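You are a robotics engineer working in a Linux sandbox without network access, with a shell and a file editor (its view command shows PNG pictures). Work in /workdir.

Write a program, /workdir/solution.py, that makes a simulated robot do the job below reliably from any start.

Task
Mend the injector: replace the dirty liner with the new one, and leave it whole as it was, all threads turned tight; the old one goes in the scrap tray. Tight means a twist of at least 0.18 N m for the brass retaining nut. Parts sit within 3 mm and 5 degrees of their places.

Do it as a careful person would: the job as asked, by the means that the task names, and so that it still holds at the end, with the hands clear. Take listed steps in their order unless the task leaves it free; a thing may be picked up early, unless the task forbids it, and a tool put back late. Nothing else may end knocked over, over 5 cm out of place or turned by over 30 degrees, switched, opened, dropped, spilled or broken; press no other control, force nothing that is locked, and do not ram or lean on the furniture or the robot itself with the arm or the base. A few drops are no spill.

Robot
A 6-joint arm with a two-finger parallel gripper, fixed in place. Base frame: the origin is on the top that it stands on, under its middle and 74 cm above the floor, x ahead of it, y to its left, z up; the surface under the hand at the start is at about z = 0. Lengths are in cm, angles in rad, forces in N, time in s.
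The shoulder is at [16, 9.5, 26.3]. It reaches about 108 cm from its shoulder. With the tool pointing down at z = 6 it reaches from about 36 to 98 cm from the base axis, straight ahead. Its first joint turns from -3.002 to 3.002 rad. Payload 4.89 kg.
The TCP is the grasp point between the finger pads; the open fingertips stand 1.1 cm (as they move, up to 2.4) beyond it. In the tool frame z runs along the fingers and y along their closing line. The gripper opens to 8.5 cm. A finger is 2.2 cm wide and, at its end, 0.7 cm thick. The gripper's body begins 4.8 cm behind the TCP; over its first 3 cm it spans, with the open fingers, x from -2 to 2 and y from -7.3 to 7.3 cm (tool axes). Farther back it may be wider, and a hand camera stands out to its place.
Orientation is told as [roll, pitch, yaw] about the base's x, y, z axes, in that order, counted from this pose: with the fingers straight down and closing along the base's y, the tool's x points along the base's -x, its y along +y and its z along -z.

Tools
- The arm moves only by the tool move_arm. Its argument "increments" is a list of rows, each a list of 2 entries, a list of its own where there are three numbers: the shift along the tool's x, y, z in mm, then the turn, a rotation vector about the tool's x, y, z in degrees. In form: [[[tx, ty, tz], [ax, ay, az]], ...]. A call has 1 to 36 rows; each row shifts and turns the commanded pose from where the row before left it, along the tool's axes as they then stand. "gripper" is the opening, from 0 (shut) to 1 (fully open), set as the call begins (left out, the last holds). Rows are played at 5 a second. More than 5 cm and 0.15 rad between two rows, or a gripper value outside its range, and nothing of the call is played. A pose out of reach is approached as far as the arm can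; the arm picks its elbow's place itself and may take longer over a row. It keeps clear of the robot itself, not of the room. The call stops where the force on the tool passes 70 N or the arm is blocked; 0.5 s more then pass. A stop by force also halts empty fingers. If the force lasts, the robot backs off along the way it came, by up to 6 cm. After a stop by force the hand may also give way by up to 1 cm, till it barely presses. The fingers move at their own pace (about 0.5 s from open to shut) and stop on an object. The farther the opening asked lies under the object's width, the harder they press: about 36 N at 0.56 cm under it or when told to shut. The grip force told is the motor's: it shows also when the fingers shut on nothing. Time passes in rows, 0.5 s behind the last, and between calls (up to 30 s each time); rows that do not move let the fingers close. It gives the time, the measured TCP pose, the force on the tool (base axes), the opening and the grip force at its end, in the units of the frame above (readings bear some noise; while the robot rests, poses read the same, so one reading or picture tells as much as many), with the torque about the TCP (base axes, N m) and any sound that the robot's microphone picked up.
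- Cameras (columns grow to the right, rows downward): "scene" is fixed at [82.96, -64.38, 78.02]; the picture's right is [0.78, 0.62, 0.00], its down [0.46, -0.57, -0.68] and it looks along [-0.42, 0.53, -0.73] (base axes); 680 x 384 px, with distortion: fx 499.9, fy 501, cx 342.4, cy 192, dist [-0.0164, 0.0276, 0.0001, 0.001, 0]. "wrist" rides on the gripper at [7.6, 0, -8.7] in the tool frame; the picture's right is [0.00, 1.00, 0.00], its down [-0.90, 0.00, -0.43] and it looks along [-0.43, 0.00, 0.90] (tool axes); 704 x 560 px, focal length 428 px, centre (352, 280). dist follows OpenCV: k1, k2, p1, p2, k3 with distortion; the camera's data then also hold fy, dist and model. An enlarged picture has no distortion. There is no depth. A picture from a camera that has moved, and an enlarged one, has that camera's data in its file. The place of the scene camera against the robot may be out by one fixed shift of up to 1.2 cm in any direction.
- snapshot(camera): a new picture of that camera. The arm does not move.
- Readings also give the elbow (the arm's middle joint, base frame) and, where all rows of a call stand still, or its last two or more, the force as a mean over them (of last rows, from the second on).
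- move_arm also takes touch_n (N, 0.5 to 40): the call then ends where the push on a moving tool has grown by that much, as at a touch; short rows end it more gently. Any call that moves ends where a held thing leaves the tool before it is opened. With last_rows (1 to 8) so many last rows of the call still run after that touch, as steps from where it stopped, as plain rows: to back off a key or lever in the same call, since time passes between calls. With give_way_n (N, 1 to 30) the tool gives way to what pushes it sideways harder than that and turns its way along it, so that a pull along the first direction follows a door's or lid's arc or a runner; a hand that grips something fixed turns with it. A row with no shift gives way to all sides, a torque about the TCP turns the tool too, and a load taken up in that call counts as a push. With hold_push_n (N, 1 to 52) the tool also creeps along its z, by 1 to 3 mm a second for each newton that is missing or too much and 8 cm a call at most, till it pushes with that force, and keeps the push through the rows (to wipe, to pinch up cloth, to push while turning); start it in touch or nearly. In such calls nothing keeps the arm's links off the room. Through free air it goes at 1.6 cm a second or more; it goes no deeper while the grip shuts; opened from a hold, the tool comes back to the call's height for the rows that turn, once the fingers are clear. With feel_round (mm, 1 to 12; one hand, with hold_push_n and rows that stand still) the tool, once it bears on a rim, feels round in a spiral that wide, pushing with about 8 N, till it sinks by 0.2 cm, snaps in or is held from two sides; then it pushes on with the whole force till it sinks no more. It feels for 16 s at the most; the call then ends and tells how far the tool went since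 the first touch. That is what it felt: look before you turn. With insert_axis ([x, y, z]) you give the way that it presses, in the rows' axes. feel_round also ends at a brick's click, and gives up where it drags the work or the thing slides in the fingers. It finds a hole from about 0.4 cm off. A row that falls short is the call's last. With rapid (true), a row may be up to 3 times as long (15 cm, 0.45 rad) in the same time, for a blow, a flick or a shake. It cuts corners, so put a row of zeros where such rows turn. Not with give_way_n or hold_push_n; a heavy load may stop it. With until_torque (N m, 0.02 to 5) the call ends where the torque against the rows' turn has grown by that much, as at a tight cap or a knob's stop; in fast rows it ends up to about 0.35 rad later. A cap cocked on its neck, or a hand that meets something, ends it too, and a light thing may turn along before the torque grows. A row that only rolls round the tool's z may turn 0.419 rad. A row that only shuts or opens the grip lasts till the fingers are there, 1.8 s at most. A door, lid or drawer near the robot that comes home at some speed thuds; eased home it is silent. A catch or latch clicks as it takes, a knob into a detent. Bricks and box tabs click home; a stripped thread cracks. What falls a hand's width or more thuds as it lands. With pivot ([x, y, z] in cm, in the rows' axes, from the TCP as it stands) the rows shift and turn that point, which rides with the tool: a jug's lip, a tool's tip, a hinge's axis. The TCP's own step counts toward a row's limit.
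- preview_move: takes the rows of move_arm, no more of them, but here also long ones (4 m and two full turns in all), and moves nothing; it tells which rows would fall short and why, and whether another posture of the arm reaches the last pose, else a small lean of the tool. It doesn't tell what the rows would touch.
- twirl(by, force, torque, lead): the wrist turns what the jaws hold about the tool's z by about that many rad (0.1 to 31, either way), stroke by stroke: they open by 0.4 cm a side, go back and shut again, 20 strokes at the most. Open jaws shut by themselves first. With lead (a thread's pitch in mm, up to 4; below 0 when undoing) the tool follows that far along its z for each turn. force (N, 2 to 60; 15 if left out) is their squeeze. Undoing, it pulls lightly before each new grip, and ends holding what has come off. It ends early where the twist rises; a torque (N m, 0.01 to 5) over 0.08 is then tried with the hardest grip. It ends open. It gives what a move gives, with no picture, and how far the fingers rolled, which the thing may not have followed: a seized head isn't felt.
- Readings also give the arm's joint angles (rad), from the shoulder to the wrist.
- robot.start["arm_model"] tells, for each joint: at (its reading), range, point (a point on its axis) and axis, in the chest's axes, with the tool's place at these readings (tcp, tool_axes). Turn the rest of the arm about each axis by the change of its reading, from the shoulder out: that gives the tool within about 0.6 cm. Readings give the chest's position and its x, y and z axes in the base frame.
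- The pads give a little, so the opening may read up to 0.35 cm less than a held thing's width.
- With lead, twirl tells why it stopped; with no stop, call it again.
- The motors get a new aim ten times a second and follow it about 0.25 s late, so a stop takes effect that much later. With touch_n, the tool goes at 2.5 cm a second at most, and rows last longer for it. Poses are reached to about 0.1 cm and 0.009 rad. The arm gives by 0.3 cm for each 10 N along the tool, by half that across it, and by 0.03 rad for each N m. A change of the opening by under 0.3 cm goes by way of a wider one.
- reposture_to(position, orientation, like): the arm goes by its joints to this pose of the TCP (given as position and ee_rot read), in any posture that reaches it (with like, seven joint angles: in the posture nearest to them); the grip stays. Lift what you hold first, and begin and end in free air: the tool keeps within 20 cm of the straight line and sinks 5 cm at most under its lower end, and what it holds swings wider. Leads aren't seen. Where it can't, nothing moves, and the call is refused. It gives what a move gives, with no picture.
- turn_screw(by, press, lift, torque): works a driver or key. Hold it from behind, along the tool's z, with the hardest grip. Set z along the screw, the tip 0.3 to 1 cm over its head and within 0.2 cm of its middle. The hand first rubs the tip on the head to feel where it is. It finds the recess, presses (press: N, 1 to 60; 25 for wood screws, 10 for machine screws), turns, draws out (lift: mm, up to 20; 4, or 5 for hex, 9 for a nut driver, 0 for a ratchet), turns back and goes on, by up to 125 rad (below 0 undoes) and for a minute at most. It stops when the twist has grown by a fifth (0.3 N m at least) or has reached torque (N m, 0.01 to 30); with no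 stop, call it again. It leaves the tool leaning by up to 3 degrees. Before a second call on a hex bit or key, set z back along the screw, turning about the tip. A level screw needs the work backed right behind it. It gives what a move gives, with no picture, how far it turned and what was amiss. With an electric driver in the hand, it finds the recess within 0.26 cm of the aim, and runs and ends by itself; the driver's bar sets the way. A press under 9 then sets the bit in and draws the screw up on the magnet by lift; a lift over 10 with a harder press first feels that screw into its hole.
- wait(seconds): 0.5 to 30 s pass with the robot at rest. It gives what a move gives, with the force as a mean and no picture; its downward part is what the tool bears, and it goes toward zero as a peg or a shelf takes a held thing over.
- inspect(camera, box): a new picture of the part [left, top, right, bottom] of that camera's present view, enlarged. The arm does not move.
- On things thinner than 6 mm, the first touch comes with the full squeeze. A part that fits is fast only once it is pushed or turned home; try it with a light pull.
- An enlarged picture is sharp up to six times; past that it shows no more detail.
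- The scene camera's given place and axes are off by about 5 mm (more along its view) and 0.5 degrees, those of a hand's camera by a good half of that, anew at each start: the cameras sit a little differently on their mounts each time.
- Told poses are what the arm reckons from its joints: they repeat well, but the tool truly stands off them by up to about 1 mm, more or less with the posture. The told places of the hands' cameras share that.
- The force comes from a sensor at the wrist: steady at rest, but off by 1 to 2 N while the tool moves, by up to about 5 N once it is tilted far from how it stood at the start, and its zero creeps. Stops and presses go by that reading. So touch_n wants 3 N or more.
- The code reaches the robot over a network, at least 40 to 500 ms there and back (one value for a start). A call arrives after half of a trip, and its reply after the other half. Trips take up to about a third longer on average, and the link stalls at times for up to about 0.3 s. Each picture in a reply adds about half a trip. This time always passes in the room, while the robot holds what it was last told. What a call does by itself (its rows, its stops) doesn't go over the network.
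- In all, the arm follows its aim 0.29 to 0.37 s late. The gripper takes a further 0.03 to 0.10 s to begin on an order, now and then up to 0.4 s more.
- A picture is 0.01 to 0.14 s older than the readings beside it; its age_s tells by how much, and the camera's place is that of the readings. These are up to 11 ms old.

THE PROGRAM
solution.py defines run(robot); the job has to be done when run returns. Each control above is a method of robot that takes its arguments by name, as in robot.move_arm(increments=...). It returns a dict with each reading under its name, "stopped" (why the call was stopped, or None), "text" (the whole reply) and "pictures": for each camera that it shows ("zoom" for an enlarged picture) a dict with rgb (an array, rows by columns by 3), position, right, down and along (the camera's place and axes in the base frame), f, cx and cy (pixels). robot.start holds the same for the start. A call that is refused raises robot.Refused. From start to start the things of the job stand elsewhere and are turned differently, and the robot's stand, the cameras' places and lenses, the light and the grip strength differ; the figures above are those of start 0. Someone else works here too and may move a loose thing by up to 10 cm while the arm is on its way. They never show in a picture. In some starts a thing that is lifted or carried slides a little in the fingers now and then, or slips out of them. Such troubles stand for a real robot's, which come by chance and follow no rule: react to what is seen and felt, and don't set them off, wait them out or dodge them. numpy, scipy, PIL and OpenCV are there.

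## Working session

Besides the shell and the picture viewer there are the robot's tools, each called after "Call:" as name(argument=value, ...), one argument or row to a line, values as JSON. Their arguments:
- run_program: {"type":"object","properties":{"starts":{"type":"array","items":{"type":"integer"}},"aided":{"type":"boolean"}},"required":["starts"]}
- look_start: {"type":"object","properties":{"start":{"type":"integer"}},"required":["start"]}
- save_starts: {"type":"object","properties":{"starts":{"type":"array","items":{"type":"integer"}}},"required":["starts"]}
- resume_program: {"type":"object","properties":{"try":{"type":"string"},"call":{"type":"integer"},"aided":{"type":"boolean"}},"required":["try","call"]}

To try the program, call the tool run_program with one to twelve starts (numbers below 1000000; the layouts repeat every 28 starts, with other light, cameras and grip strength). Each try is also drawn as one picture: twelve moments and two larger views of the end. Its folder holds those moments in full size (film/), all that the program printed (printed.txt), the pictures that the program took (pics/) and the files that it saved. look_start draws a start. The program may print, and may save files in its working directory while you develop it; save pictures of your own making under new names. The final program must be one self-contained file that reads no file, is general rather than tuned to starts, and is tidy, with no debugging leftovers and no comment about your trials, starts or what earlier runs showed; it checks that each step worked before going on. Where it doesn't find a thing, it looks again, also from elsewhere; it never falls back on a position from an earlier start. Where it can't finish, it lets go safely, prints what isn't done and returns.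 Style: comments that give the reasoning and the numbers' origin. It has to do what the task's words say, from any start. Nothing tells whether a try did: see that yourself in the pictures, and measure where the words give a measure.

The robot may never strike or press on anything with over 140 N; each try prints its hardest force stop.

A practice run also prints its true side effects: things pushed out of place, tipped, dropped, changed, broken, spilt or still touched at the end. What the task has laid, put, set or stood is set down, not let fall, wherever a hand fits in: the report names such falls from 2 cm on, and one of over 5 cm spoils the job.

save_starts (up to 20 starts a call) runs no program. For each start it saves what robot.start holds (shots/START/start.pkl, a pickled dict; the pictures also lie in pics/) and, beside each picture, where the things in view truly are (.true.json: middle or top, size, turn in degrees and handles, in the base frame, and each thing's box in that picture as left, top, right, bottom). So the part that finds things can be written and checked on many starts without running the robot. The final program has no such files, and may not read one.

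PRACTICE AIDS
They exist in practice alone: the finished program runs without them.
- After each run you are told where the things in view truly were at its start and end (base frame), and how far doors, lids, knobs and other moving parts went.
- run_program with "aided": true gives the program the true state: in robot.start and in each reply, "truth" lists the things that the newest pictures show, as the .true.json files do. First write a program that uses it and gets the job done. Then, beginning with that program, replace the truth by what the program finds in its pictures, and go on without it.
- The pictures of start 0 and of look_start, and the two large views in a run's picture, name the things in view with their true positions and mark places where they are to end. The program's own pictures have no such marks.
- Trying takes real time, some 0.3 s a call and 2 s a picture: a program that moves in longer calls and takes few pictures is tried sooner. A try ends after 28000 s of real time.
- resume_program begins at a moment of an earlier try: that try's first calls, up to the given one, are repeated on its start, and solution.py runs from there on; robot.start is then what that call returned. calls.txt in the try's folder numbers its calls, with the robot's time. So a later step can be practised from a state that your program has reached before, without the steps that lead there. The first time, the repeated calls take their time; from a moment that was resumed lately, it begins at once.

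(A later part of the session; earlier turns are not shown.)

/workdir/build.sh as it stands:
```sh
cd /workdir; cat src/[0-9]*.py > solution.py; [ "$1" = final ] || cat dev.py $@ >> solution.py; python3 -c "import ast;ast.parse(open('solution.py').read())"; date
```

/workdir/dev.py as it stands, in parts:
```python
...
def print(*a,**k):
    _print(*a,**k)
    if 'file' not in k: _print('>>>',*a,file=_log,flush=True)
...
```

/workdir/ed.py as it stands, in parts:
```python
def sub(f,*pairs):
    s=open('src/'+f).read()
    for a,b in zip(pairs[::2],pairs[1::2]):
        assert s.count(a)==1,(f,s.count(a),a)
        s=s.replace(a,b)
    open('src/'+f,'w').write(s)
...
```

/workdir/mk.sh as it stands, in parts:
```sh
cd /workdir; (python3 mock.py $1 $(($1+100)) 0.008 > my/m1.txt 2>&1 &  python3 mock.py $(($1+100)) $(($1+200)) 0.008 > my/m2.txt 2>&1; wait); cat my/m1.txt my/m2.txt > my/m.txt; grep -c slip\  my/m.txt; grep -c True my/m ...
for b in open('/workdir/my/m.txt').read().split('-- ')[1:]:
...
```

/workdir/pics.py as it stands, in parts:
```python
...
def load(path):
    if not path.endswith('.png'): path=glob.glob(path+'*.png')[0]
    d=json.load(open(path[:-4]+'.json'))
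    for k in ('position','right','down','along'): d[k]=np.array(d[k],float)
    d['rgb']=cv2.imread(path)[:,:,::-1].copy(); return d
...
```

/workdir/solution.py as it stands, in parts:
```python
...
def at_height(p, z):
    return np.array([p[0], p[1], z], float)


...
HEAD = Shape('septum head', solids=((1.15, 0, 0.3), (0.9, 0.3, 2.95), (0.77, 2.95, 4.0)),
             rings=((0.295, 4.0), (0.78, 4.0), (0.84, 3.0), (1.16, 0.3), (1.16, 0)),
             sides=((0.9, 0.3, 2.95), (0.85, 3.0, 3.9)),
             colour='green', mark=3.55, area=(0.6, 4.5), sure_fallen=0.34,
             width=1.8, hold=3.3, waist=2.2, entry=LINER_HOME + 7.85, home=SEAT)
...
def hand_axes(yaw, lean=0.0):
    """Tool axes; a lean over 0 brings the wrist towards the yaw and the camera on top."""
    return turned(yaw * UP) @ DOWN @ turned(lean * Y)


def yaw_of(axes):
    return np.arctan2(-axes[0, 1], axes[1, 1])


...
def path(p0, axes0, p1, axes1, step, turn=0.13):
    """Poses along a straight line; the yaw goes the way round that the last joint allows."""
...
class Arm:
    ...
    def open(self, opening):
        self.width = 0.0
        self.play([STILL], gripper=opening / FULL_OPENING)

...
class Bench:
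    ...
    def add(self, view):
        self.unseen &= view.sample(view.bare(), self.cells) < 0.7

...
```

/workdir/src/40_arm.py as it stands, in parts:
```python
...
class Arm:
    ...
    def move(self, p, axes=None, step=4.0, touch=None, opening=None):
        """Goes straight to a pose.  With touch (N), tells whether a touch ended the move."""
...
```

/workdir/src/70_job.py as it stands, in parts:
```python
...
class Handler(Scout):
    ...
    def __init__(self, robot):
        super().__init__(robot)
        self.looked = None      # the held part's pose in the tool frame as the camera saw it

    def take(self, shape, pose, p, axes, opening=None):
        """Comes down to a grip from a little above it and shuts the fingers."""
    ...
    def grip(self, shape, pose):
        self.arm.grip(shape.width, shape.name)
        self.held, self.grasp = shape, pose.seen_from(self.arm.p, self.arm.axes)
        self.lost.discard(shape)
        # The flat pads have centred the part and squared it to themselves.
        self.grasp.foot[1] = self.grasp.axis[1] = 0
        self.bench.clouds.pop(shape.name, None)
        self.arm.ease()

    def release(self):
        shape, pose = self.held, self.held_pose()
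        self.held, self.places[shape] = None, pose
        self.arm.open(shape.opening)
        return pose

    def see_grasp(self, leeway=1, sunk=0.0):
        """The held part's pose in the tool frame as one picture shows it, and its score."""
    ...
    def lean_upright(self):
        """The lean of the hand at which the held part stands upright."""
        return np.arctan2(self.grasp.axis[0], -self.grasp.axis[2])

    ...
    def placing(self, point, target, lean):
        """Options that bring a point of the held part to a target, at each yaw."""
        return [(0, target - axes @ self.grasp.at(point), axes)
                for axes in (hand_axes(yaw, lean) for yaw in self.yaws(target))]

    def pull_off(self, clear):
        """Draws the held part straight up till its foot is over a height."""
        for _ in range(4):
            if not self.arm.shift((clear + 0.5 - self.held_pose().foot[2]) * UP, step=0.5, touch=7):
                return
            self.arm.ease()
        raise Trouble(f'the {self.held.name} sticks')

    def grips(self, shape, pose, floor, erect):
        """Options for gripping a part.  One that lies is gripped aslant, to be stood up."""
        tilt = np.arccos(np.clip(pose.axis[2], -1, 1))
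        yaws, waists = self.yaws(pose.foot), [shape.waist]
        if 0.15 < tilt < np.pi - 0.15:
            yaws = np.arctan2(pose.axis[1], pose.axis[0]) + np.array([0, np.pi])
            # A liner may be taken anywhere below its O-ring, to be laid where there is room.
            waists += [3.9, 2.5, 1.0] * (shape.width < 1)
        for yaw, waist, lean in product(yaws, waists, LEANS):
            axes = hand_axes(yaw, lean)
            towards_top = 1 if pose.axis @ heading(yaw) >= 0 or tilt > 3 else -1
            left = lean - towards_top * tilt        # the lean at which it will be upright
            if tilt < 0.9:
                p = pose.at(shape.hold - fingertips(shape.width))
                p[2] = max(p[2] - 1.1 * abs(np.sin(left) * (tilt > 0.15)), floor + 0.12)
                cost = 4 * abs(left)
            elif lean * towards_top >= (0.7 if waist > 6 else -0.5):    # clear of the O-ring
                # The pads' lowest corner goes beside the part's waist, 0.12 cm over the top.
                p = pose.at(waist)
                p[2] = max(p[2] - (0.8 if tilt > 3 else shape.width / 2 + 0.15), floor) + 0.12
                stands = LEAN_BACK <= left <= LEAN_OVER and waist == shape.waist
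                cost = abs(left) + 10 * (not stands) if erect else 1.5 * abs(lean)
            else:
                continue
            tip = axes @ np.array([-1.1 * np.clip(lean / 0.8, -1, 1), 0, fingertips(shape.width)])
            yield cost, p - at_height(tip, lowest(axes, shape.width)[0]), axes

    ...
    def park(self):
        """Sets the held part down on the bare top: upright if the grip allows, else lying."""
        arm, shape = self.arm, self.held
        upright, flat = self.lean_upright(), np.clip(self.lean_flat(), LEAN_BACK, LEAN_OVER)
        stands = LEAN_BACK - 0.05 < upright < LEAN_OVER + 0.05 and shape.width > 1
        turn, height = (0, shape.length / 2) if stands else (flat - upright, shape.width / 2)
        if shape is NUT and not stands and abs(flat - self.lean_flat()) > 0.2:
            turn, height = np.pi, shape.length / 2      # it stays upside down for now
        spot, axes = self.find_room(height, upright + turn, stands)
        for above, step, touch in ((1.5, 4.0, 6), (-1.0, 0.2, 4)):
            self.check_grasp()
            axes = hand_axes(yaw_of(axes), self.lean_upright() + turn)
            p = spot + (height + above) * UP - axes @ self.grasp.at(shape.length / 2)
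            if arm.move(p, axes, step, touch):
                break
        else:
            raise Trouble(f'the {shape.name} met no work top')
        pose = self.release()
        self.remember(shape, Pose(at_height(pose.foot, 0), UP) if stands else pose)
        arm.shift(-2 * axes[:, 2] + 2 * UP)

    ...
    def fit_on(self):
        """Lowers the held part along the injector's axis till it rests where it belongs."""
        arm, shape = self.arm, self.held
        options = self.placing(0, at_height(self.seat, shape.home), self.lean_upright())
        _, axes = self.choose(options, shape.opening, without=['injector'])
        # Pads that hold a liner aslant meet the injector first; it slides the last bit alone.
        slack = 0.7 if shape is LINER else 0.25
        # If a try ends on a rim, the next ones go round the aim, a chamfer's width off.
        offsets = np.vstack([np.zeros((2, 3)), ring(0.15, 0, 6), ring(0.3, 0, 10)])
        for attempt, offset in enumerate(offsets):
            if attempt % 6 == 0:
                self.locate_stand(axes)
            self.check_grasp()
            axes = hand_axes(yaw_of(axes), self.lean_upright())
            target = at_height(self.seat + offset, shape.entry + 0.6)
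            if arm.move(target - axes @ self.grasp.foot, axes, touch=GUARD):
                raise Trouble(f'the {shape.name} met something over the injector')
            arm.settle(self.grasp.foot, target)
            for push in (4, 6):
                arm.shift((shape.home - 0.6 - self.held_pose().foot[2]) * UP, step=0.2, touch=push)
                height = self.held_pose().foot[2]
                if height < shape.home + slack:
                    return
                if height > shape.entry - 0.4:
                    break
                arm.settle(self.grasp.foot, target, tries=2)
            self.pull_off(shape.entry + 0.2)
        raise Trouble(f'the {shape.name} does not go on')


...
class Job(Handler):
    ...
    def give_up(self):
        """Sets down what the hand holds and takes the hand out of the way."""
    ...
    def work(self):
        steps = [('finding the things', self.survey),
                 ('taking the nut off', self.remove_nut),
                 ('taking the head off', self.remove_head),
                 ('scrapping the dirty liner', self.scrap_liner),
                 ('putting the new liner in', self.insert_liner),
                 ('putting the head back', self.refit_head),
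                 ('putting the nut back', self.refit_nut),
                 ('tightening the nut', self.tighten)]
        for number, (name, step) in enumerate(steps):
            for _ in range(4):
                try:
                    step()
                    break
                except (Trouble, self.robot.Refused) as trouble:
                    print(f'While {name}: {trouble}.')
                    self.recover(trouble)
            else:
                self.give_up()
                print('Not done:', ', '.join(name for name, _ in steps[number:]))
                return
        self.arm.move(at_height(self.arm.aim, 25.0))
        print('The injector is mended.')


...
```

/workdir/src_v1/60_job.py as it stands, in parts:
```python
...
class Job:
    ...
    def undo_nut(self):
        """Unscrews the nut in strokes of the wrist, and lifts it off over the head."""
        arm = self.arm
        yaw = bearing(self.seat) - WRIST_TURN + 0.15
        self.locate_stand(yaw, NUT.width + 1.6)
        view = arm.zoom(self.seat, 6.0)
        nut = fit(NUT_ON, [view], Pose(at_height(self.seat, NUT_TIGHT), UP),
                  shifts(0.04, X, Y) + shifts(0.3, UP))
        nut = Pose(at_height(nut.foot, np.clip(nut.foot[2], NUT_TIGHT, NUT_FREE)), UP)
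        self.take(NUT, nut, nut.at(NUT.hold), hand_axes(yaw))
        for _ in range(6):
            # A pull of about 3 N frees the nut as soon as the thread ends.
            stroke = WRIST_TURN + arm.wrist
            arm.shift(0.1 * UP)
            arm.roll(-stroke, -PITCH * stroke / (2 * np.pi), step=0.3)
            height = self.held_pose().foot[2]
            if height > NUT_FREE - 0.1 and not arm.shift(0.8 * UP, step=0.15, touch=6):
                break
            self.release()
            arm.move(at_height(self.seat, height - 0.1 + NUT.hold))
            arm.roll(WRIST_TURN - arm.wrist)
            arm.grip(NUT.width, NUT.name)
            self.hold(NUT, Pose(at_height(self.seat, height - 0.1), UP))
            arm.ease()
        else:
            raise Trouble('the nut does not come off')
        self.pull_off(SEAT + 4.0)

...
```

```bash
cd /workdir && cat ed.py mk.sh && cat > /tmp/e.py <<'EOF'
import sys; sys.path.insert(0,'/workdir')
from ed import *
sub('70_job.py',
"""                cost = abs(left) + 10 * (not stands) if erect else 1.5 * abs(lean)
""",
"""                cost = abs(left) + 10 * (not stands) if erect else 1.5 * abs(lean)
                cost += 2 * (tilt > 3 and lean < 0.7)   # too steep to be laid on its side
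""")
sub('70_job.py',
"""        self.looked = None      # the held part's pose in the tool frame as the camera saw it
""",
"""        self.looked = None      # the held part's pose in the tool frame as the camera saw it
        self.spin = 0.0         # how far the head has been turned; less the hand's yaw while held
""")
sub('70_job.py',
"""        self.lost.discard(shape)
        # The flat pads""",
"""        self.lost.discard(shape)
        self.spin -= (shape is HEAD) * yaw_of(self.arm.axes)
        # The flat pads""")
sub('70_job.py',
"""        self.held, self.places[shape] = None, pose
        self.arm.open(shape.opening)
        return pose
""",
"""        self.held, self.places[shape] = None, pose
        self.spin += (shape is HEAD) * yaw_of(self.arm.axes)
        self.arm.open(shape.opening)
        return pose
""")
sub('70_job.py',
"""        options = self.placing(0, at_height(self.seat, shape.home), self.lean_upright())
""",
"""        home = at_height(self.seat, shape.home)
        options = self.placing(0, home, self.lean_upright())
        if shape is HEAD:       # if there is room for that, turned as it was found
            axes = hand_axes(-self.spin, self.lean_upright())
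            options.append((-1.5, home - axes @ self.grasp.foot, axes))
""")
sub('70_job.py',
"""                self.held, self.places[shape] = None, pose
                self.lost.add(shape)
                arm.open(shape.opening)
""",
"""                self.release()
                self.lost.add(shape)
""")
sub('70_job.py',
"""            for _ in range(4):
                try:
                    step()""",
"""            for _ in range(6):
                try:
                    step()""")
EOF
cp -r src src_v4 && python3 /tmp/e.py && sh build.sh final && awk 'length>100' solution.py; grep -n "def recover" -A16 src/70_job.py
```

```text
def sub(f,*pairs):
    s=open('src/'+f).read()
    for a,b in zip(pairs[::2],pairs[1::2]):
        assert s.count(a)==1,(f,s.count(a),a)
        s=s.replace(a,b)
    open('src/'+f,'w').write(s)
def between(f,a,b,new):
    s=open('src/'+f).read(); assert s.count(a)==1,(a,s.count(a)); i=s.index(a); j=s.index(b,i+1) if b else len(s)
    open('src/'+f,'w').write(s[:i]+new+s[j:])
cd /workdir; (python3 mock.py $1 $(($1+100)) 0.008 > my/m1.txt 2>&1 &  python3 mock.py $(($1+100)) $(($1+200)) 0.008 > my/m2.txt 2>&1; wait); cat my/m1.txt my/m2.txt > my/m.txt; grep -c slip\  my/m.txt; grep -c True my/m.txt; python3 - <<'F'
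for b in open('/workdir/my/m.txt').read().split('-- ')[1:]:
    if 'False' in b or 'Error' in b or 'FALL' in b or 'HITS' in b or 'POOR' in b or 'ORING' in b:
        L=b.split('\n'); o=[]
        for l in L:
            if l not in o and 'slipped from' not in l and 'Not done' not in l: o.append(l)
        print(' | '.join(x.strip() for x in o))
F
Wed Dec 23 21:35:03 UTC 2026
511:    def recover(self, trouble):
512-        """Gets the hand free after a mishap; a part that is safe in the fingers stays there."""
513-        arm = self.arm
514-        if self.chosen and not isinstance(trouble, Slipped):
515-            self.shunned.append(self.chosen)
516-        if self.held:
517-            shape, pose = self.held, self.held_pose()
518-            caught = self.on_injector(pose) and pose.foot[2] < shape.entry
519-            if caught or isinstance(trouble, Slipped):
520-                self.release()
521-                self.lost.add(shape)
522-        with suppress(Trouble):
523-            arm.move(at_height(arm.aim, max(arm.aim[2], self.over_all(arm.axes))), touch=GUARD)
524-
525-    def give_up(self):
526-        """Sets down what the hand holds and takes the hand out of the way."""
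527-        for attempt in range(4):
```

```bash
cd /workdir && cat > /tmp/e.py <<'EOF'
import sys; sys.path.insert(0,'/workdir')
from ed import *
sub('70_job.py',
"    def give_up(self):","    def withdraw(self):",
"                self.give_up()\n","                self.withdraw()\n",
"        self.arm.move(at_height(self.arm.aim, 25.0))\n","        self.withdraw()\n")
EOF
python3 /tmp/e.py && grep -n "give_up" *.py | grep -v solution; sh build.sh final && time sh mk.sh 0
```

```text
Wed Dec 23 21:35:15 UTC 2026
197
196
60 | slip brass nut [ 53.07 -17.15   1.6 ] [-0. -0. -1.] | slip dirty liner [ 46.35 -23.98   1.2 ] [0. 0. 1.] | While scrapping the dirty liner: the dirty liner is nowhere to be seen. | False 200 508 | 
78 | slip septum head [ 45.59 -25.56   1.2 ] [0. 0. 1.] | While putting the head back: there is no clear way for the hand. | False 121 221 | 
95 | slip brass nut [ 44.75 -26.57   2.97] [-0.11  0.99  0.  ] | While putting the nut back: there is no clear way for the hand. | False 142 252 | 
145 | slip brass nut [ 45.23 -26.94   2.97] [0.82 0.57 0.  ] | While putting the nut back: there is no clear way for the hand. | False 131 220 | 
real	1m45.442s
user	3m13.596s
sys	0m7.263s
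```

Call:
run_program(
  starts=[136,137,138,139,140,141,142,143,144,145,146,147],
)

```text
start 136: the program ran to its end; ended at 369 s after 270 calls; force stops 0; side effects: none; picture: runs/023_start136/film.png
truly, at the start (base frame, cm): new liner middle [67.0, -19.4, 4.9], turned 0.0 degrees; septum head middle [49.0, -19.0, 10.6], turned 0.0 degrees; green septum cap middle [49.0, -19.0, 12.3], turned 0.0 degrees; brass retaining nut middle [49.0, -19.0, 9.1], turned 0.0 degrees; inj scrap top [28.9, -22.8, 0.4], turned 14.0 degrees; injector stand middle [49.0, -19.0, 4.4], turned 0.0 degrees; liner board middle [67.0, -20.0, 2.2], turned 0.0 degrees; scrap tray middle [28.9, -22.8, 1.2], turned 14.0 degrees
truly, at the end (base frame, cm): septum head middle [48.8, -18.6, 10.6], turned 12.0 degrees; green septum cap middle [48.8, -18.6, 12.3], turned 12.0 degrees; brass retaining nut middle [48.8, -18.7, 9.1], turned 166.0 degrees; dirty liner middle [29.3, -22.7, 0.8], turned -75.0 degrees; inj scrap top [28.8, -22.8, 0.4], turned 14.0 degrees; injector stand middle [48.8, -18.7, 4.4], turned -2.0 degrees; liner board middle [67.0, -20.0, 2.2], turned 0.0 degrees; scrap tray middle [28.8, -22.8, 1.2], turned 14.0 degrees; injector leaflet middle [68.7, 8.0, 13.3], turned -14.0 degrees; teal t-shirt middle [30.9, 10.8, 5.4], its own corners (two of the hem, then the upper outer ends) [[22.7, 13.8, 0.6], [26.1, 12.0, 0.5], [23.2, 6.1, 3.0], [23.5, 6.1, 0.5]], the middle of its top edge [33.4, 11.2, 9.6], 11% lying open
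The nut is tight at 0.37 N m.
The injector is mended.

start 137: the program ran to its end; ended at 430 s after 255 calls; force stops 0; side effects: none; picture: runs/023_start137/film.png
truly, at the start (base frame, cm): new liner middle [64.5, -19.5, 4.9], turned -15.0 degrees; septum head middle [49.0, -19.0, 10.6], turned 0.0 degrees; green septum cap middle [49.0, -19.0, 12.3], turned 0.0 degrees; brass retaining nut middle [49.0, -19.0, 9.1], turned 0.0 degrees; inj scrap top [30.6, -14.1, 0.4], turned -19.0 degrees
truly, at the end (base frame, cm): septum head middle [48.9, -18.9, 10.6], turned -1.0 degrees; green septum cap middle [48.9, -18.9, 12.3], turned -1.0 degrees; brass retaining nut middle [48.9, -18.9, 9.1], turned 114.0 degrees; dirty liner middle [30.3, -13.9, 0.8], turned -110.0 degrees; inj scrap top [30.1, -13.9, 0.4], turned -19.0 degrees; injector stand middle [48.9, -18.9, 4.4], turned 0.0 degrees; liner board middle [64.3, -20.1, 2.2], turned -15.0 degrees; scrap tray middle [30.1, -13.9, 1.2], turned -19.0 degrees; injector leaflet middle [68.2, 4.1, 13.3], turned -13.0 degrees; teal t-shirt middle [30.9, 10.8, 5.4], its own corners (two of the hem, then the upper outer ends) [[22.7, 13.8, 0.6], [26.1, 12.0, 0.5], [23.2, 6.1, 3.0], [23.5, 6.1, 0.5]], the middle of its top edge [33.4, 11.2, 9.6], 11% lying open
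The nut is tight at 0.38 N m.
The injector is mended.

start 138: the program ran to its end; ended at 425 s after 290 calls; force stops 0; side effects: none; picture: runs/023_start138/film.png
truly, at the start (base frame, cm): new liner middle [63.8, -24.3, 4.9], turned 2.0 degrees; septum head middle [49.0, -24.0, 10.6], turned 0.0 degrees; green septum cap middle [49.0, -24.0, 12.3], turned 0.0 degrees; brass retaining nut middle [49.0, -24.0, 9.1], turned 0.0 degrees; inj scrap top [31.9, -20.3, 0.4], turned -20.0 degrees; scrap tray middle [31.9, -20.3, 1.2], turned -20.0 degrees; injector stand middle [49.0, -24.0, 4.4], turned 0.0 degrees
truly, at the end (base frame, cm): septum head middle [49.0, -23.9, 10.6], turned 3.0 degrees; green septum cap middle [49.0, -23.9, 12.3], turned 3.0 degrees; brass retaining nut middle [49.0, -23.9, 9.1], turned 161.0 degrees; dirty liner middle [31.9, -20.3, 0.8], turned -140.0 degrees; inj scrap top [31.7, -20.2, 0.4], turned -21.0 degrees; injector stand middle [49.0, -23.9, 4.4], turned 0.0 degrees; injector leaflet middle [67.4, -6.9, 13.3], turned -2.0 degrees; liner board middle [63.8, -24.9, 2.2], turned 2.0 degrees; scrap tray middle [31.7, -20.2, 1.2], turned -21.0 degrees; teal t-shirt middle [30.9, 5.8, 5.4], its own corners (two of the hem, then the upper outer ends) [[22.7, 8.8, 0.6], [26.1, 7.0, 0.5], [23.2, 1.1, 3.0], [23.5, 1.1, 0.5]], the middle of its top edge [33.4, 6.2, 9.6], 11% lying open
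The nut is tight at 0.45 N m.
The injector is mended.

start 139: the program ran to its end; ended at 476 s after 264 calls; force stops 0; side effects: none; picture: runs/023_start139/film.png
truly, at the start (base frame, cm): new liner middle [36.2, -20.6, 4.9], turned 177.0 degrees; septum head middle [51.0, -21.0, 10.6], turned -180.0 degrees; green septum cap middle [51.0, -21.0, 12.3], turned -180.0 degrees; brass retaining nut middle [51.0, -21.0, 9.1], turned -180.0 degrees; inj scrap top [73.0, -23.0, 0.4], turned 175.0 degrees; injector leaflet middle [30.1, -43.7, 13.3], turned 173.0 degrees; liner board middle [36.3, -20.0, 2.2], turned 177.0 degrees; injector stand middle [51.0, -21.0, 4.4], turned 180.0 degrees
truly, at the end (base frame, cm): septum head middle [51.0, -20.9, 10.6], turned 180.0 degrees; green septum cap middle [51.0, -20.9, 12.3], turned 180.0 degrees; brass retaining nut middle [50.9, -20.9, 9.1], turned 139.0 degrees; dirty liner middle [72.6, -22.8, 0.8], turned 86.0 degrees; inj scrap top [73.4, -23.1, 0.4], turned 175.0 degrees; injector stand middle [50.9, -20.9, 4.4], turned -180.0 degrees; liner board middle [36.3, -20.0, 2.2], turned 177.0 degrees; injector leaflet middle [30.1, -43.7, 13.3], turned 173.0 degrees; scrap tray middle [73.4, -23.1, 1.2], turned 175.0 degrees; teal t-shirt middle [69.1, -50.8, 5.4], its own corners (two of the hem, then the upper outer ends) [[77.3, -53.8, 0.6], [73.9, -52.0, 0.5], [76.8, -46.1, 3.0], [76.5, -46.1, 0.5]], the middle of its top edge [66.6, -51.2, 9.6], 11% lying open
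The nut is tight at 0.37 N m.
The injector is mended.

start 140: the program ran to its end; ended at 426 s after 292 calls; force stops 0; side effects: none; picture: runs/023_start140/film.png
truly, at the start (base frame, cm): new liner middle [67.0, -19.4, 4.9], turned 0.0 degrees; septum head middle [49.0, -19.0, 10.6], turned 0.0 degrees; green septum cap middle [49.0, -19.0, 12.3], turned 0.0 degrees; brass retaining nut middle [49.0, -19.0, 9.1], turned 0.0 degrees; inj scrap top [32.1, -19.4, 0.4], turned 10.0 degrees; injector stand middle [49.0, -19.0, 4.4], turned 0.0 degrees; scrap tray middle [32.1, -19.4, 1.2], turned 10.0 degrees; liner board middle [67.0, -20.0, 2.2], turned 0.0 degrees
truly, at the end (base frame, cm): septum head middle [48.9, -18.9, 10.6], turned 14.0 degrees; green septum cap middle [48.9, -18.9, 12.3], turned 14.0 degrees; brass retaining nut middle [48.9, -18.9, 9.1], turned 108.0 degrees; dirty liner middle [32.1, -19.0, 0.8], turned -79.0 degrees; inj scrap top [31.9, -19.4, 0.4], turned 10.0 degrees; injector stand middle [48.9, -18.9, 4.4], turned 0.0 degrees; scrap tray middle [31.9, -19.4, 1.2], turned 10.0 degrees; liner board middle [67.0, -20.0, 2.2], turned 0.0 degrees; injector leaflet middle [68.6, 2.7, 13.3], turned -16.0 degrees; teal t-shirt middle [30.9, 10.8, 5.4], its own corners (two of the hem, then the upper outer ends) [[22.7, 13.8, 0.6], [26.1, 12.0, 0.5], [23.2, 6.1, 3.0], [23.5, 6.1, 0.5]], the middle of its top edge [33.4, 11.2, 9.6], 11% lying open
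The nut is tight at 0.36 N m.
The injector is mended.

start 141: the program ran to its end; ended at 425 s after 276 calls; force stops 0; side effects: none; picture: runs/023_start141/film.png
truly, at the start (base frame, cm): new liner middle [68.6, -30.2, 4.9], turned -26.0 degrees; septum head middle [49.0, -29.0, 10.6], turned 0.0 degrees; green septum cap middle [49.0, -29.0, 12.3], turned 0.0 degrees; brass retaining nut middle [49.0, -29.0, 9.1], turned 0.0 degrees; inj scrap top [25.7, -25.7, 0.4], turned 21.0 degrees; scrap tray middle [25.7, -25.7, 1.2], turned 21.0 degrees
truly, at the end (base frame, cm): septum head middle [49.0, -28.6, 10.6], turned 3.0 degrees; green septum cap middle [49.0, -28.6, 12.3], turned 3.0 degrees; brass retaining nut middle [49.0, -28.6, 9.1], turned -180.0 degrees; dirty liner middle [26.1, -25.6, 0.8], turned 141.0 degrees; inj scrap top [25.8, -25.6, 0.4], turned 21.0 degrees; injector stand middle [49.0, -28.6, 4.4], turned -1.0 degrees; liner board middle [68.4, -30.8, 2.2], turned -26.0 degrees; injector leaflet middle [72.5, -7.8, 13.3], turned -13.0 degrees; scrap tray middle [25.8, -25.6, 1.2], turned 21.0 degrees; teal t-shirt middle [30.9, 0.8, 5.4], its own corners (two of the hem, then the upper outer ends) [[22.7, 3.8, 0.6], [26.1, 2.0, 0.5], [23.2, -3.9, 3.0], [23.5, -3.9, 0.5]], the middle of its top edge [33.4, 1.2, 9.6], 11% lying open
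The nut is tight at 0.37 N m.
The injector is mended.

start 142: the program ran to its end; ended at 394 s after 287 calls; force stops 0; side effects: none; picture: runs/023_start142/film.png
truly, at the start (base frame, cm): new liner middle [66.3, -29.1, 4.9], turned -2.0 degrees; septum head middle [49.0, -29.0, 10.6], turned 0.0 degrees; green septum cap middle [49.0, -29.0, 12.3], turned 0.0 degrees; brass retaining nut middle [49.0, -29.0, 9.1], turned 0.0 degrees; inj scrap top [29.3, -30.2, 0.4], turned 24.0 degrees; scrap tray middle [29.3, -30.2, 1.2], turned 24.0 degrees; injector stand middle [49.0, -29.0, 4.4], turned 0.0 degrees
truly, at the end (base frame, cm): new liner middle [49.0, -29.0, 6.5], turned -11.0 degrees; septum head middle [49.0, -29.0, 10.6], turned -8.0 degrees; green septum cap middle [49.0, -29.0, 12.3], turned -8.0 degrees; brass retaining nut middle [49.0, -29.0, 9.1], turned 79.0 degrees; dirty liner middle [29.6, -30.0, 0.8], turned 116.0 degrees; inj scrap top [29.5, -30.1, 0.4], turned 24.0 degrees; injector stand middle [49.0, -29.0, 4.4], turned 0.0 degrees; liner board middle [66.3, -29.7, 2.2], turned -2.0 degrees; scrap tray middle [29.5, -30.1, 1.2], turned 24.0 degrees; injector leaflet middle [69.8, 0.4, 13.3], turned -4.0 degrees; teal t-shirt middle [30.9, 0.8, 5.4], its own corners (two of the hem, then the upper outer ends) [[22.7, 3.8, 0.6], [26.1, 2.0, 0.5], [23.2, -3.9, 3.0], [23.5, -3.9, 0.5]], the middle of its top edge [33.4, 1.2, 9.6], 11% lying open
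The nut is tight at 0.35 N m.
The injector is mended.

start 143: the program ran to its end; ended at 1940 s after 1551 calls; force stops 0; side effects: none; picture: runs/023_start143/film.png
truly, at the start (base frame, cm): new liner middle [24.4, 62.0, 4.9], turned 90.0 degrees; septum head middle [24.0, 44.0, 10.6], turned 90.0 degrees; green septum cap middle [24.0, 44.0, 12.3], turned 90.0 degrees; brass retaining nut middle [24.0, 44.0, 9.1], turned 90.0 degrees; inj scrap top [20.4, 23.8, 0.4], turned 116.0 degrees; injector leaflet middle [1.5, 65.7, 13.3], turned 90.0 degrees
truly, at the end (base frame, cm): septum head middle [23.9, 44.0, 10.6], turned 90.0 degrees; green septum cap middle [23.9, 44.0, 12.3], turned 90.0 degrees; brass retaining nut middle [23.9, 43.9, 9.1], turned 167.0 degrees; dirty liner middle [20.5, 23.8, 0.8], turned -5.0 degrees; inj scrap top [20.4, 23.7, 0.4], turned 116.0 degrees; injector stand middle [23.9, 43.9, 4.4], turned 92.0 degrees; liner board middle [25.0, 62.0, 2.2], turned 90.0 degrees; scrap tray middle [20.4, 23.7, 1.2], turned 116.0 degrees; injector leaflet middle [1.5, 65.7, 13.3], turned 90.0 degrees; teal t-shirt middle [-5.8, 25.9, 5.4], its own corners (two of the hem, then the upper outer ends) [[-8.8, 17.7, 0.6], [-7.0, 21.1, 0.5], [-1.1, 18.2, 3.0], [-1.1, 18.5, 0.5]], the middle of its top edge [-6.2, 28.4, 9.6], 11% lying open
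While putting the new liner in: the new liner does not go on.
While putting the new liner in: the new liner does not go on.
While putting the new liner in: the new liner does not go on.
While putting the new liner in: the new liner does not go on.
While putting the new liner in: the hand did not get to [23.4 43.1 20.1].
The nut is tight at 0.36 N m.
The injector is mended.

start 144: the program ran to its end; ended at 491 s after 259 calls; force stops 0; side effects: none; picture: runs/023_start144/film.png
truly, at the start (base frame, cm): new liner middle [32.4, -20.7, 4.9], turned -160.0 degrees; septum head middle [51.0, -21.0, 10.6], turned -180.0 degrees; green septum cap middle [51.0, -21.0, 12.3], turned -180.0 degrees; brass retaining nut middle [51.0, -21.0, 9.1], turned -180.0 degrees; inj scrap top [73.5, -24.4, 0.4], turned 165.0 degrees; injector stand middle [51.0, -21.0, 4.4], turned 180.0 degrees; liner board middle [32.2, -20.2, 2.2], turned -160.0 degrees; scrap tray middle [73.5, -24.4, 1.2], turned 165.0 degrees
truly, at the end (base frame, cm): septum head middle [50.9, -20.9, 10.6], turned 179.0 degrees; green septum cap middle [50.9, -20.9, 12.3], turned 179.0 degrees; brass retaining nut middle [50.9, -20.9, 9.1], turned 79.0 degrees; dirty liner middle [71.6, -24.0, 0.8], turned 147.0 degrees; inj scrap top [73.6, -24.6, 0.4], turned 165.0 degrees; injector stand middle [50.9, -20.9, 4.4], turned -180.0 degrees; liner board middle [32.2, -20.2, 2.2], turned -160.0 degrees; scrap tray middle [73.6, -24.6, 1.2], turned 165.0 degrees; injector leaflet middle [27.4, -47.8, 13.3], turned 180.0 degrees; teal t-shirt middle [69.1, -50.8, 5.4], its own corners (two of the hem, then the upper outer ends) [[77.3, -53.8, 0.6], [73.9, -52.0, 0.5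], [76.8, -46.1, 3.0], [76.5, -46.1, 0.5]], the middle of its top edge [66.6, -51.2, 9.6], 11% lying open
The nut is tight at 0.38 N m.
The injector is mended.

start 145: the program ran to its end; ended at 477 s after 272 calls; force stops 0; side effects: none; picture: runs/023_start145/film.png
truly, at the start (base frame, cm): new liner middle [65.8, -29.1, 4.9], turned 5.0 degrees; septum head middle [49.0, -29.0, 10.6], turned 0.0 degrees; green septum cap middle [49.0, -29.0, 12.3], turned 0.0 degrees; brass retaining nut middle [49.0, -29.0, 9.1], turned 0.0 degrees; inj scrap top [30.5, -28.3, 0.4], turned 16.0 degrees; teal t-shirt middle [30.9, 0.8, 5.4], its own corners (two of the hem, then the upper outer ends) [[22.7, 3.8, 0.6], [26.1, 2.0, 0.5], [23.2, -3.9, 3.0], [23.5, -3.9, 0.5]], the middle of its top edge [33.4, 1.2, 9.6], 11% lying open; injector leaflet middle [71.7, -7.1, 13.3], turned -16.0 degrees; white laundry tub middle [32.0, 1.0, 3.8], turned 0.0 degrees
truly, at the end (base frame, cm): septum head middle [49.1, -29.1, 10.6], turned 6.0 degrees; green septum cap middle [49.1, -29.1, 12.3], turned 6.0 degrees; brass retaining nut middle [49.1, -29.1, 9.1], turned 157.0 degrees; dirty liner middle [30.5, -27.9, 0.8], turned -56.0 degrees; inj scrap top [30.9, -28.5, 0.4], turned 17.0 degrees; injector stand middle [49.1, -29.1, 4.4], turned 2.0 degrees; liner board middle [65.9, -29.7, 2.2], turned 5.0 degrees; scrap tray middle [30.9, -28.5, 1.2], turned 17.0 degrees; injector leaflet middle [71.7, -7.1, 13.3], turned -16.0 degrees; teal t-shirt middle [30.9, 0.8, 5.4], its own corners (two of the hem, then the upper outer ends) [[22.7, 3.8, 0.6], [26.1, 2.0, 0.5], [23.2, -3.9, 3.0], [23.5, -3.9, 0.5]], the middle of its top edge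 [33.4, 1.2, 9.6], 11% lying open
The nut is tight at 0.50 N m.
The injector is mended.

start 146: the program ran to its end; ended at 462 s after 258 calls; force stops 0; side effects: none; picture: runs/023_start146/film.png
truly, at the start (base frame, cm): new liner middle [65.0, -34.4, 4.9], turned -12.0 degrees; septum head middle [49.0, -34.0, 10.6], turned 0.0 degrees; green septum cap middle [49.0, -34.0, 12.3], turned 0.0 degrees; brass retaining nut middle [49.0, -34.0, 9.1], turned 0.0 degrees; inj scrap top [24.9, -31.3, 0.4], turned 0.0 degrees; injector stand middle [49.0, -34.0, 4.4], turned 0.0 degrees; scrap tray middle [24.9, -31.3, 1.2], turned 0.0 degrees; liner board middle [64.9, -35.0, 2.2], turned -12.0 degrees
truly, at the end (base frame, cm): septum head middle [49.0, -33.8, 10.6], turned 1.0 degrees; green septum cap middle [49.0, -33.8, 12.3], turned 1.0 degrees; brass retaining nut middle [49.0, -33.8, 9.1], turned 171.0 degrees; dirty liner middle [24.4, -31.5, 0.8], turned -90.0 degrees; inj scrap top [24.8, -31.3, 0.4], turned 0.0 degrees; injector stand middle [49.0, -33.8, 4.4], turned 1.0 degrees; liner board middle [64.9, -35.0, 2.2], turned -12.0 degrees; scrap tray middle [24.8, -31.3, 1.2], turned 0.0 degrees; injector leaflet middle [71.5, -4.2, 13.3], turned -2.0 degrees; teal t-shirt middle [30.9, -4.2, 5.4], its own corners (two of the hem, then the upper outer ends) [[22.7, -1.2, 0.6], [26.1, -3.0, 0.5], [23.2, -8.9, 3.0], [23.5, -8.9, 0.5]], the middle of its top edge [33.4, -3.8, 9.6], 11% lying open
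The nut is tight at 0.35 N m.
The injector is mended.

start 147: the program ran to its end; ended at 387 s after 255 calls; force stops 0; side effects: none; picture: runs/023_start147/film.png
truly, at the start (base frame, cm): new liner middle [68.4, -29.3, 4.9], turned -6.0 degrees; septum head middle [49.0, -29.0, 10.6], turned 0.0 degrees; green septum cap middle [49.0, -29.0, 12.3], turned 0.0 degrees; brass retaining nut middle [49.0, -29.0, 9.1], turned 0.0 degrees; inj scrap top [30.1, -24.1, 0.4], turned -19.0 degrees; teal t-shirt middle [30.9, 0.8, 5.4], its own corners (two of the hem, then the upper outer ends) [[22.7, 3.8, 0.6], [26.1, 2.0, 0.5], [23.2, -3.9, 3.0], [23.5, -3.9, 0.5]], the middle of its top edge [33.4, 1.2, 9.6], 11% lying open; injector leaflet middle [70.9, -1.4, 13.3], turned -11.0 degrees; white laundry tub middle [32.0, 1.0, 3.8], turned 0.0 degrees; injector stand middle [49.0, -29.0, 4.4], turned 0.0 degrees; scrap tray middle [30.1, -24.1, 1.2], turned -19.0 degrees; liner board middle [68.4, -29.9, 2.2], turned -6.0 degrees
truly, at the end (base frame, cm): septum head middle [48.9, -28.8, 10.6], turned 2.0 degrees; green septum cap middle [48.9, -28.8, 12.3], turned 2.0 degrees; brass retaining nut middle [48.9, -28.8, 9.1], turned 175.0 degrees; dirty liner middle [30.2, -24.2, 0.8], turned -109.0 degrees; inj scrap top [30.1, -24.1, 0.4], turned -19.0 degrees; injector stand middle [48.9, -28.8, 4.4], turned -1.0 degrees; liner board middle [68.4, -29.9, 2.2], turned -6.0 degrees; scrap tray middle [30.1, -24.1, 1.2], turned -19.0 degrees; injector leaflet middle [70.9, -1.4, 13.3], turned -11.0 degrees; teal t-shirt middle [30.9, 0.8, 5.4], its own corners (two of the hem, then the upper outer ends) [[22.7, 3.8, 0.6], [26.1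, 2.0, 0.5], [23.2, -3.9, 3.0], [23.5, -3.9, 0.5]], the middle of its top edge [33.4, 1.2, 9.6], 11% lying open
The nut is tight at 0.33 N m.
The injector is mended.
```

```bash
cd /workdir && ls runs/023_start143 runs/023_start143/film && ls runs/023_start143/pics | wc -l && cat runs/023_start143/printed.txt && sed -n 125,200p runs/023_start143/calls.txt | cut -c1-200
```

```text
runs/023_start143:
calls.txt
film
film.png
pics
printed.txt
solution.py

runs/023_start143/film:
00_0s.png
01_46s.png
02_105s.png
03_194s.png
04_297s.png
05_458s.png
06_662s.png
07_817s.png
08_1004s.png
09_1302s.png
10_1600s.png
11_1940s.png
304
While putting the new liner in: the new liner does not go on.
While putting the new liner in: the new liner does not go on.
While putting the new liner in: the new liner does not go on.
While putting the new liner in: the new liner does not go on.
While putting the new liner in: the hand did not get to [23.4 43.1 20.1].
The nut is tight at 0.36 N m.
The injector is mended.
125 167.8 s move_arm
126 168.7 s move_arm
127 169.6 s move_arm
128 170.5 s move_arm
129 171.4 s move_arm
130 172.4 s move_arm
131 173.7 s move_arm
132 173.8 s inspect
133 177.6 s move_arm
134 177.8 s preview_move
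135 177.9 s preview_move
136 178.9 s move_arm
137 184.2 s move_arm
138 185.3 s move_arm
139 185.4 s snapshot
140 186.3 s preview_move
141 190.4 s move_arm
142 193.1 s move_arm
143 194.2 s move_arm
144 195.3 s move_arm
145 196.4 s move_arm
146 196.6 s inspect
147 196.8 s preview_move
148 196.9 s preview_move
149 197.9 s move_arm
150 200.2 s move_arm
151 200.3 s inspect
152 200.8 s preview_move
153 201.7 s move_arm
154 203.8 s move_arm
155 204.8 s move_arm
156 206.1 s move_arm
157 206.2 s inspect
158 208.9 s move_arm
159 209.1 s preview_move
160 209.2 s preview_move
161 210.4 s move_arm
162 211.9 s move_arm
163 212.0 s inspect
164 212.4 s inspect
165 214.6 s move_arm
166 215.6 s move_arm
167 216.5 s move_arm
168 217.4 s move_arm
169 218.3 s move_arm
170 219.2 s move_arm
171 220.1 s move_arm
172 222.0 s move_arm
173 223.1 s move_arm
174 224.2 s move_arm
175 224.3 s inspect
176 225.7 s move_arm
177 226.6 s move_arm
178 227.5 s move_arm
179 228.4 s move_arm
180 229.3 s move_arm
181 231.4 s move_arm
182 232.5 s move_arm
183 233.7 s move_arm
184 234.8 s move_arm
185 236.2 s move_arm
186 236.3 s inspect
187 237.7 s move_arm
188 238.6 s move_arm
189 239.5 s move_arm
190 240.4 s move_arm
191 241.3 s move_arm
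192 242.2 s move_arm
193 243.1 s move_arm
194 245.6 s move_arm
195 246.7 s move_arm
196 247.6 s move_arm
197 248.5 s move_arm
198 249.8 s move_arm
199 250.9 s move_arm
200 252.2 s move_arm
```

View /workdir/runs/023_start143/film.png

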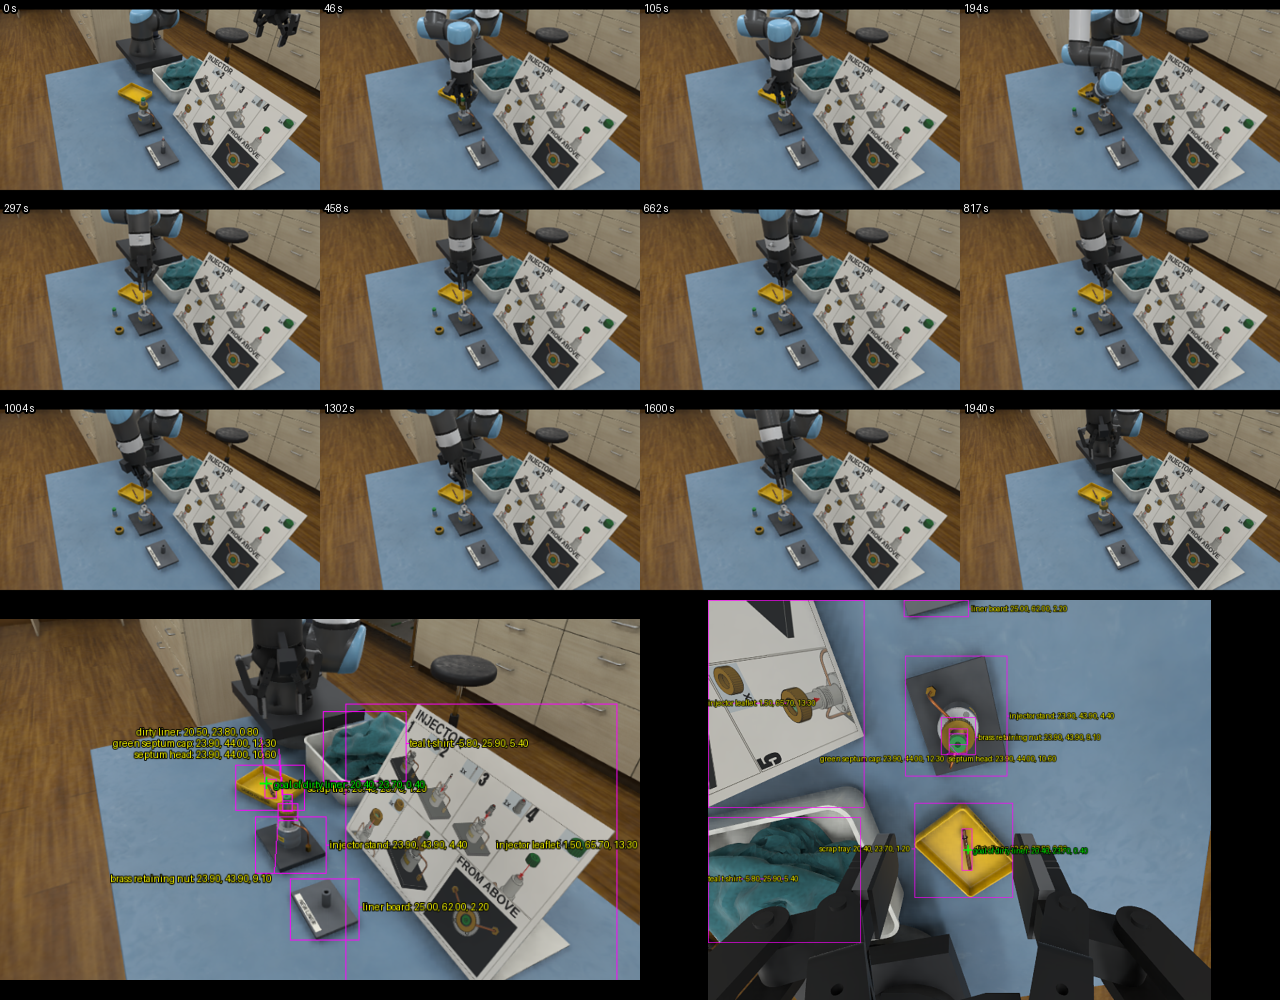

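```bash
cd /workdir && ls runs/023_start143/pics | grep png | tr '\n' ' ' | cut -c1-2500; cat mont.py; cat pics.py | head -40
```

```text
000_scene.png 000_wrist.png 002_scene.png 006_wrist.png 008_zoom.png 010_zoom.png 013_zoom.png 015_zoom.png 017_zoom.png 020_zoom.png 021_wrist.png 025_zoom.png 026_zoom.png 029_zoom.png 041_zoom.png 069_zoom.png 081_zoom.png 086_zoom.png 093_wrist.png 096_zoom.png 099_zoom.png 1010_zoom.png 1028_zoom.png 1039_zoom.png 1052_zoom.png 1067_zoom.png 1068_zoom.png 1086_zoom.png 1095_zoom.png 109_zoom.png 1109_zoom.png 1122_zoom.png 1138_zoom.png 1154_zoom.png 1155_zoom.png 1168_zoom.png 1184_zoom.png 1197_zoom.png 120_zoom.png 1211_zoom.png 1228_zoom.png 1241_zoom.png 1243_zoom.png 1260_zoom.png 1272_zoom.png 127_wrist.png 1289_zoom.png 1302_zoom.png 130_zoom.png 1316_zoom.png 1332_zoom.png 1333_zoom.png 133_zoom.png 1350_zoom.png 1367_zoom.png 1385_zoom.png 1402_zoom.png 1417_zoom.png 1431_zoom.png 1432_zoom.png 143_zoom.png 1449_zoom.png 1460_zoom.png 1470_zoom.png 1479_zoom.png 1480_zoom.png 1495_zoom.png 1507_zoom.png 1519_zoom.png 1529_zoom.png 1534_zoom.png 1540_zoom.png 1546_zoom.png 1547_zoom.png 1555_zoom.png 155_zoom.png 1560_zoom.png 1571_zoom.png 1577_zoom.png 1578_zoom.png 1617_zoom.png 1618_zoom.png 163_wrist.png 171_zoom.png 176_zoom.png 183_zoom.png 189_zoom.png 190_zoom.png 202_zoom.png 214_zoom.png 230_zoom.png 249_zoom.png 263_zoom.png 278_zoom.png 279_zoom.png 287_zoom.png 298_zoom.png 312_zoom.png 327_zoom.png 339_zoom.png 360_zoom.png 361_zoom.png 379_zoom.png 395_zoom.png 407_zoom.png 419_zoom.png 436_zoom.png 458_zoom.png 459_zoom.png 468_zoom.png 486_zoom.png 502_zoom.png 515_zoom.png 528_zoom.png 549_zoom.png 550_zoom.png 562_zoom.png 575_zoom.png 588_zoom.png 598_zoom.png 615_zoom.png 632_zoom.png 633_zoom.png 646_zoom.png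 661_zoom.png 677_zoom.png 688_zoom.png 705_zoom.png 726_zoom.png 727_zoom.png 739_zoom.png 750_zoom.png 760_zoom.png 773_zoom.png 789_zoom.png 806_zoom.png 807_zoom.png 820_zoom.png 833_zoom.png 848_zoom.png 861_zoom.png 874_zoom.png 895_zoom.png 896_zoom.png 904_zoom.png 919_zoom.png 929_zoom.png 946_zoom.png 961_zoom.png 975_zoom.png 976_zoom.png 993_zoom.png 
import sys,cv2,numpy as np
# usage: mont.py out cols scale files...
out,cols,sc=sys.argv[1],int(sys.argv[2]),float(sys.argv[3])
ims=[]
for f in sys.argv[4:]:
    im=cv2.imread(f); im=cv2.resize(im,None,fx=sc,fy=sc,interpolation=cv2.INTER_AREA)
    p=f.split('/')
    cv2.putText(im,(p[-3][:14]+' ' if len(p)>3 else '')+p[-1][:-4],(4,14),0,.45,(0,0,255),1); ims.append(im)
h=max(i.shape[0] for i in ims); w=max(i.shape[1] for i in ims)
ims=[cv2.copyMakeBorder(i,0,h-i.shape[0],0,w-i.shape[1],0) for i in ims]
while len(ims)%cols: ims.append(ims[0]*0)
cv2.imwrite(out,np.vstack([np.hstack(ims[i:i+cols]) for i in range(0,len(ims),cols)]))
import json,cv2,numpy as np,glob
def load(path):
    if not path.endswith('.png'): path=glob.glob(path+'*.png')[0]
    d=json.load(open(path[:-4]+'.json'))
    for k in ('position','right','down','along'): d[k]=np.array(d[k],float)
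    d['rgb']=cv2.imread(path)[:,:,::-1].copy(); return d
def rect(p,c,z,half,res):
    g=np.arange(-half,half,res); X,Y=np.meshgrid(c[0]+g,c[1]-g)
    d=np.stack([X,Y,X*0+z],-1)-p['position']; w=d@p['along']
    return cv2.remap(p['rgb'],(p['cx']+p['f']*(d@p['right'])/w).astype('f4'),(p['cy']+p['f']*(d@p['down'])/w).astype('f4'),1)
```

```bash
cd /workdir && P=runs/023_start143/pics; python3 mont.py my/a.png 4 0.5 $P/{176,183,189,190,202,214,230,249,263,278,279,287}_zoom.png; python3 - <<'EOF'
import json
for n in (176,183,189,190,202,214,230,249,263,279,287,361,459,550,633,727,807,896,976,1068,1155,1243,1333,1432,1449,1460,1470,1479,1480,1495):
    d=json.load(open(f'/workdir/runs/023_start143/pics/{n:03d}_zoom.json')); print(n,[round(x,2) for x in d['position']],[round(x,3) for x in d['along']],round(d['f']))
EOF
```

```text
176 [23.55, 54.32, 21.94] [0.068, 0.423, -0.903] 1618
183 [23.24, 54.3, 18.69] [0.064, 0.426, -0.903] 1274
189 [22.29, 38.96, 28.57] [0.133, 0.406, -0.904] 2047
190 [22.3, 38.99, 28.57] [0.133, 0.406, -0.904] 1274
202 [21.57, 36.7, 27.21] [0.133, 0.407, -0.904] 1274
214 [21.19, 35.64, 26.93] [0.153, 0.471, -0.869] 1303
230 [20.89, 34.53, 26.5] [0.176, 0.54, -0.823] 1338
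249 [20.6, 33.46, 25.89] [0.197, 0.609, -0.768] 1362
263 [20.19, 33.29, 26.17] [0.207, 0.629, -0.75] 1400
279 [21.24, 35.6, 27.54] [0.207, 0.629, -0.75] 1400
287 [20.92, 34.49, 27.82] [0.155, 0.492, -0.857] 1414
361 [21.74, 37.37, 29.61] [0.155, 0.459, -0.875] 1440
459 [18.89, 39.29, 30.63] [0.312, 0.295, -0.903] 1506
550 [19.38, 39.75, 30.12] [0.317, 0.292, -0.902] 1434
633 [19.82, 40.12, 30.22] [0.296, 0.278, -0.914] 1440
727 [20.1, 43.09, 31.37] [0.264, 0.065, -0.962] 1454
807 [19.31, 42.96, 30.65] [0.324, 0.08, -0.943] 1414
896 [21.11, 43.33, 31.92] [0.184, 0.046, -0.982] 1454
976 [21.76, 45.92, 31.91] [0.142, -0.124, -0.982] 1454
1068 [21.45, 46.15, 31.92] [0.167, -0.14, -0.976] 1469
1155 [21.68, 46.02, 32.02] [0.15, -0.128, -0.98] 1469
1243 [24.08, 45.25, 32.32] [0.003, -0.071, -0.997] 1443
1333 [24.08, 46.05, 32.04] [0.003, -0.124, -0.992] 1440
1432 [24.2, 45.29, 32.33] [0.003, -0.064, -0.998] 1451
1449 [23.5, 47.72, 31.03] [0.002, -0.064, -0.998] 1451
1460 [23.41, 47.47, 31.06] [0.003, -0.06, -0.998] 1451
1470 [23.46, 47.27, 31.12] [0.003, -0.061, -0.998] 1451
1479 [23.98, 42.77, 32.43] [-0.01, 0.063, -0.998] 2409
1480 [23.98, 42.77, 32.43] [-0.01, 0.063, -0.998] 1451
1495 [24.44, 40.23, 31.08] [-0.01, 0.063, -0.998] 1451
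```

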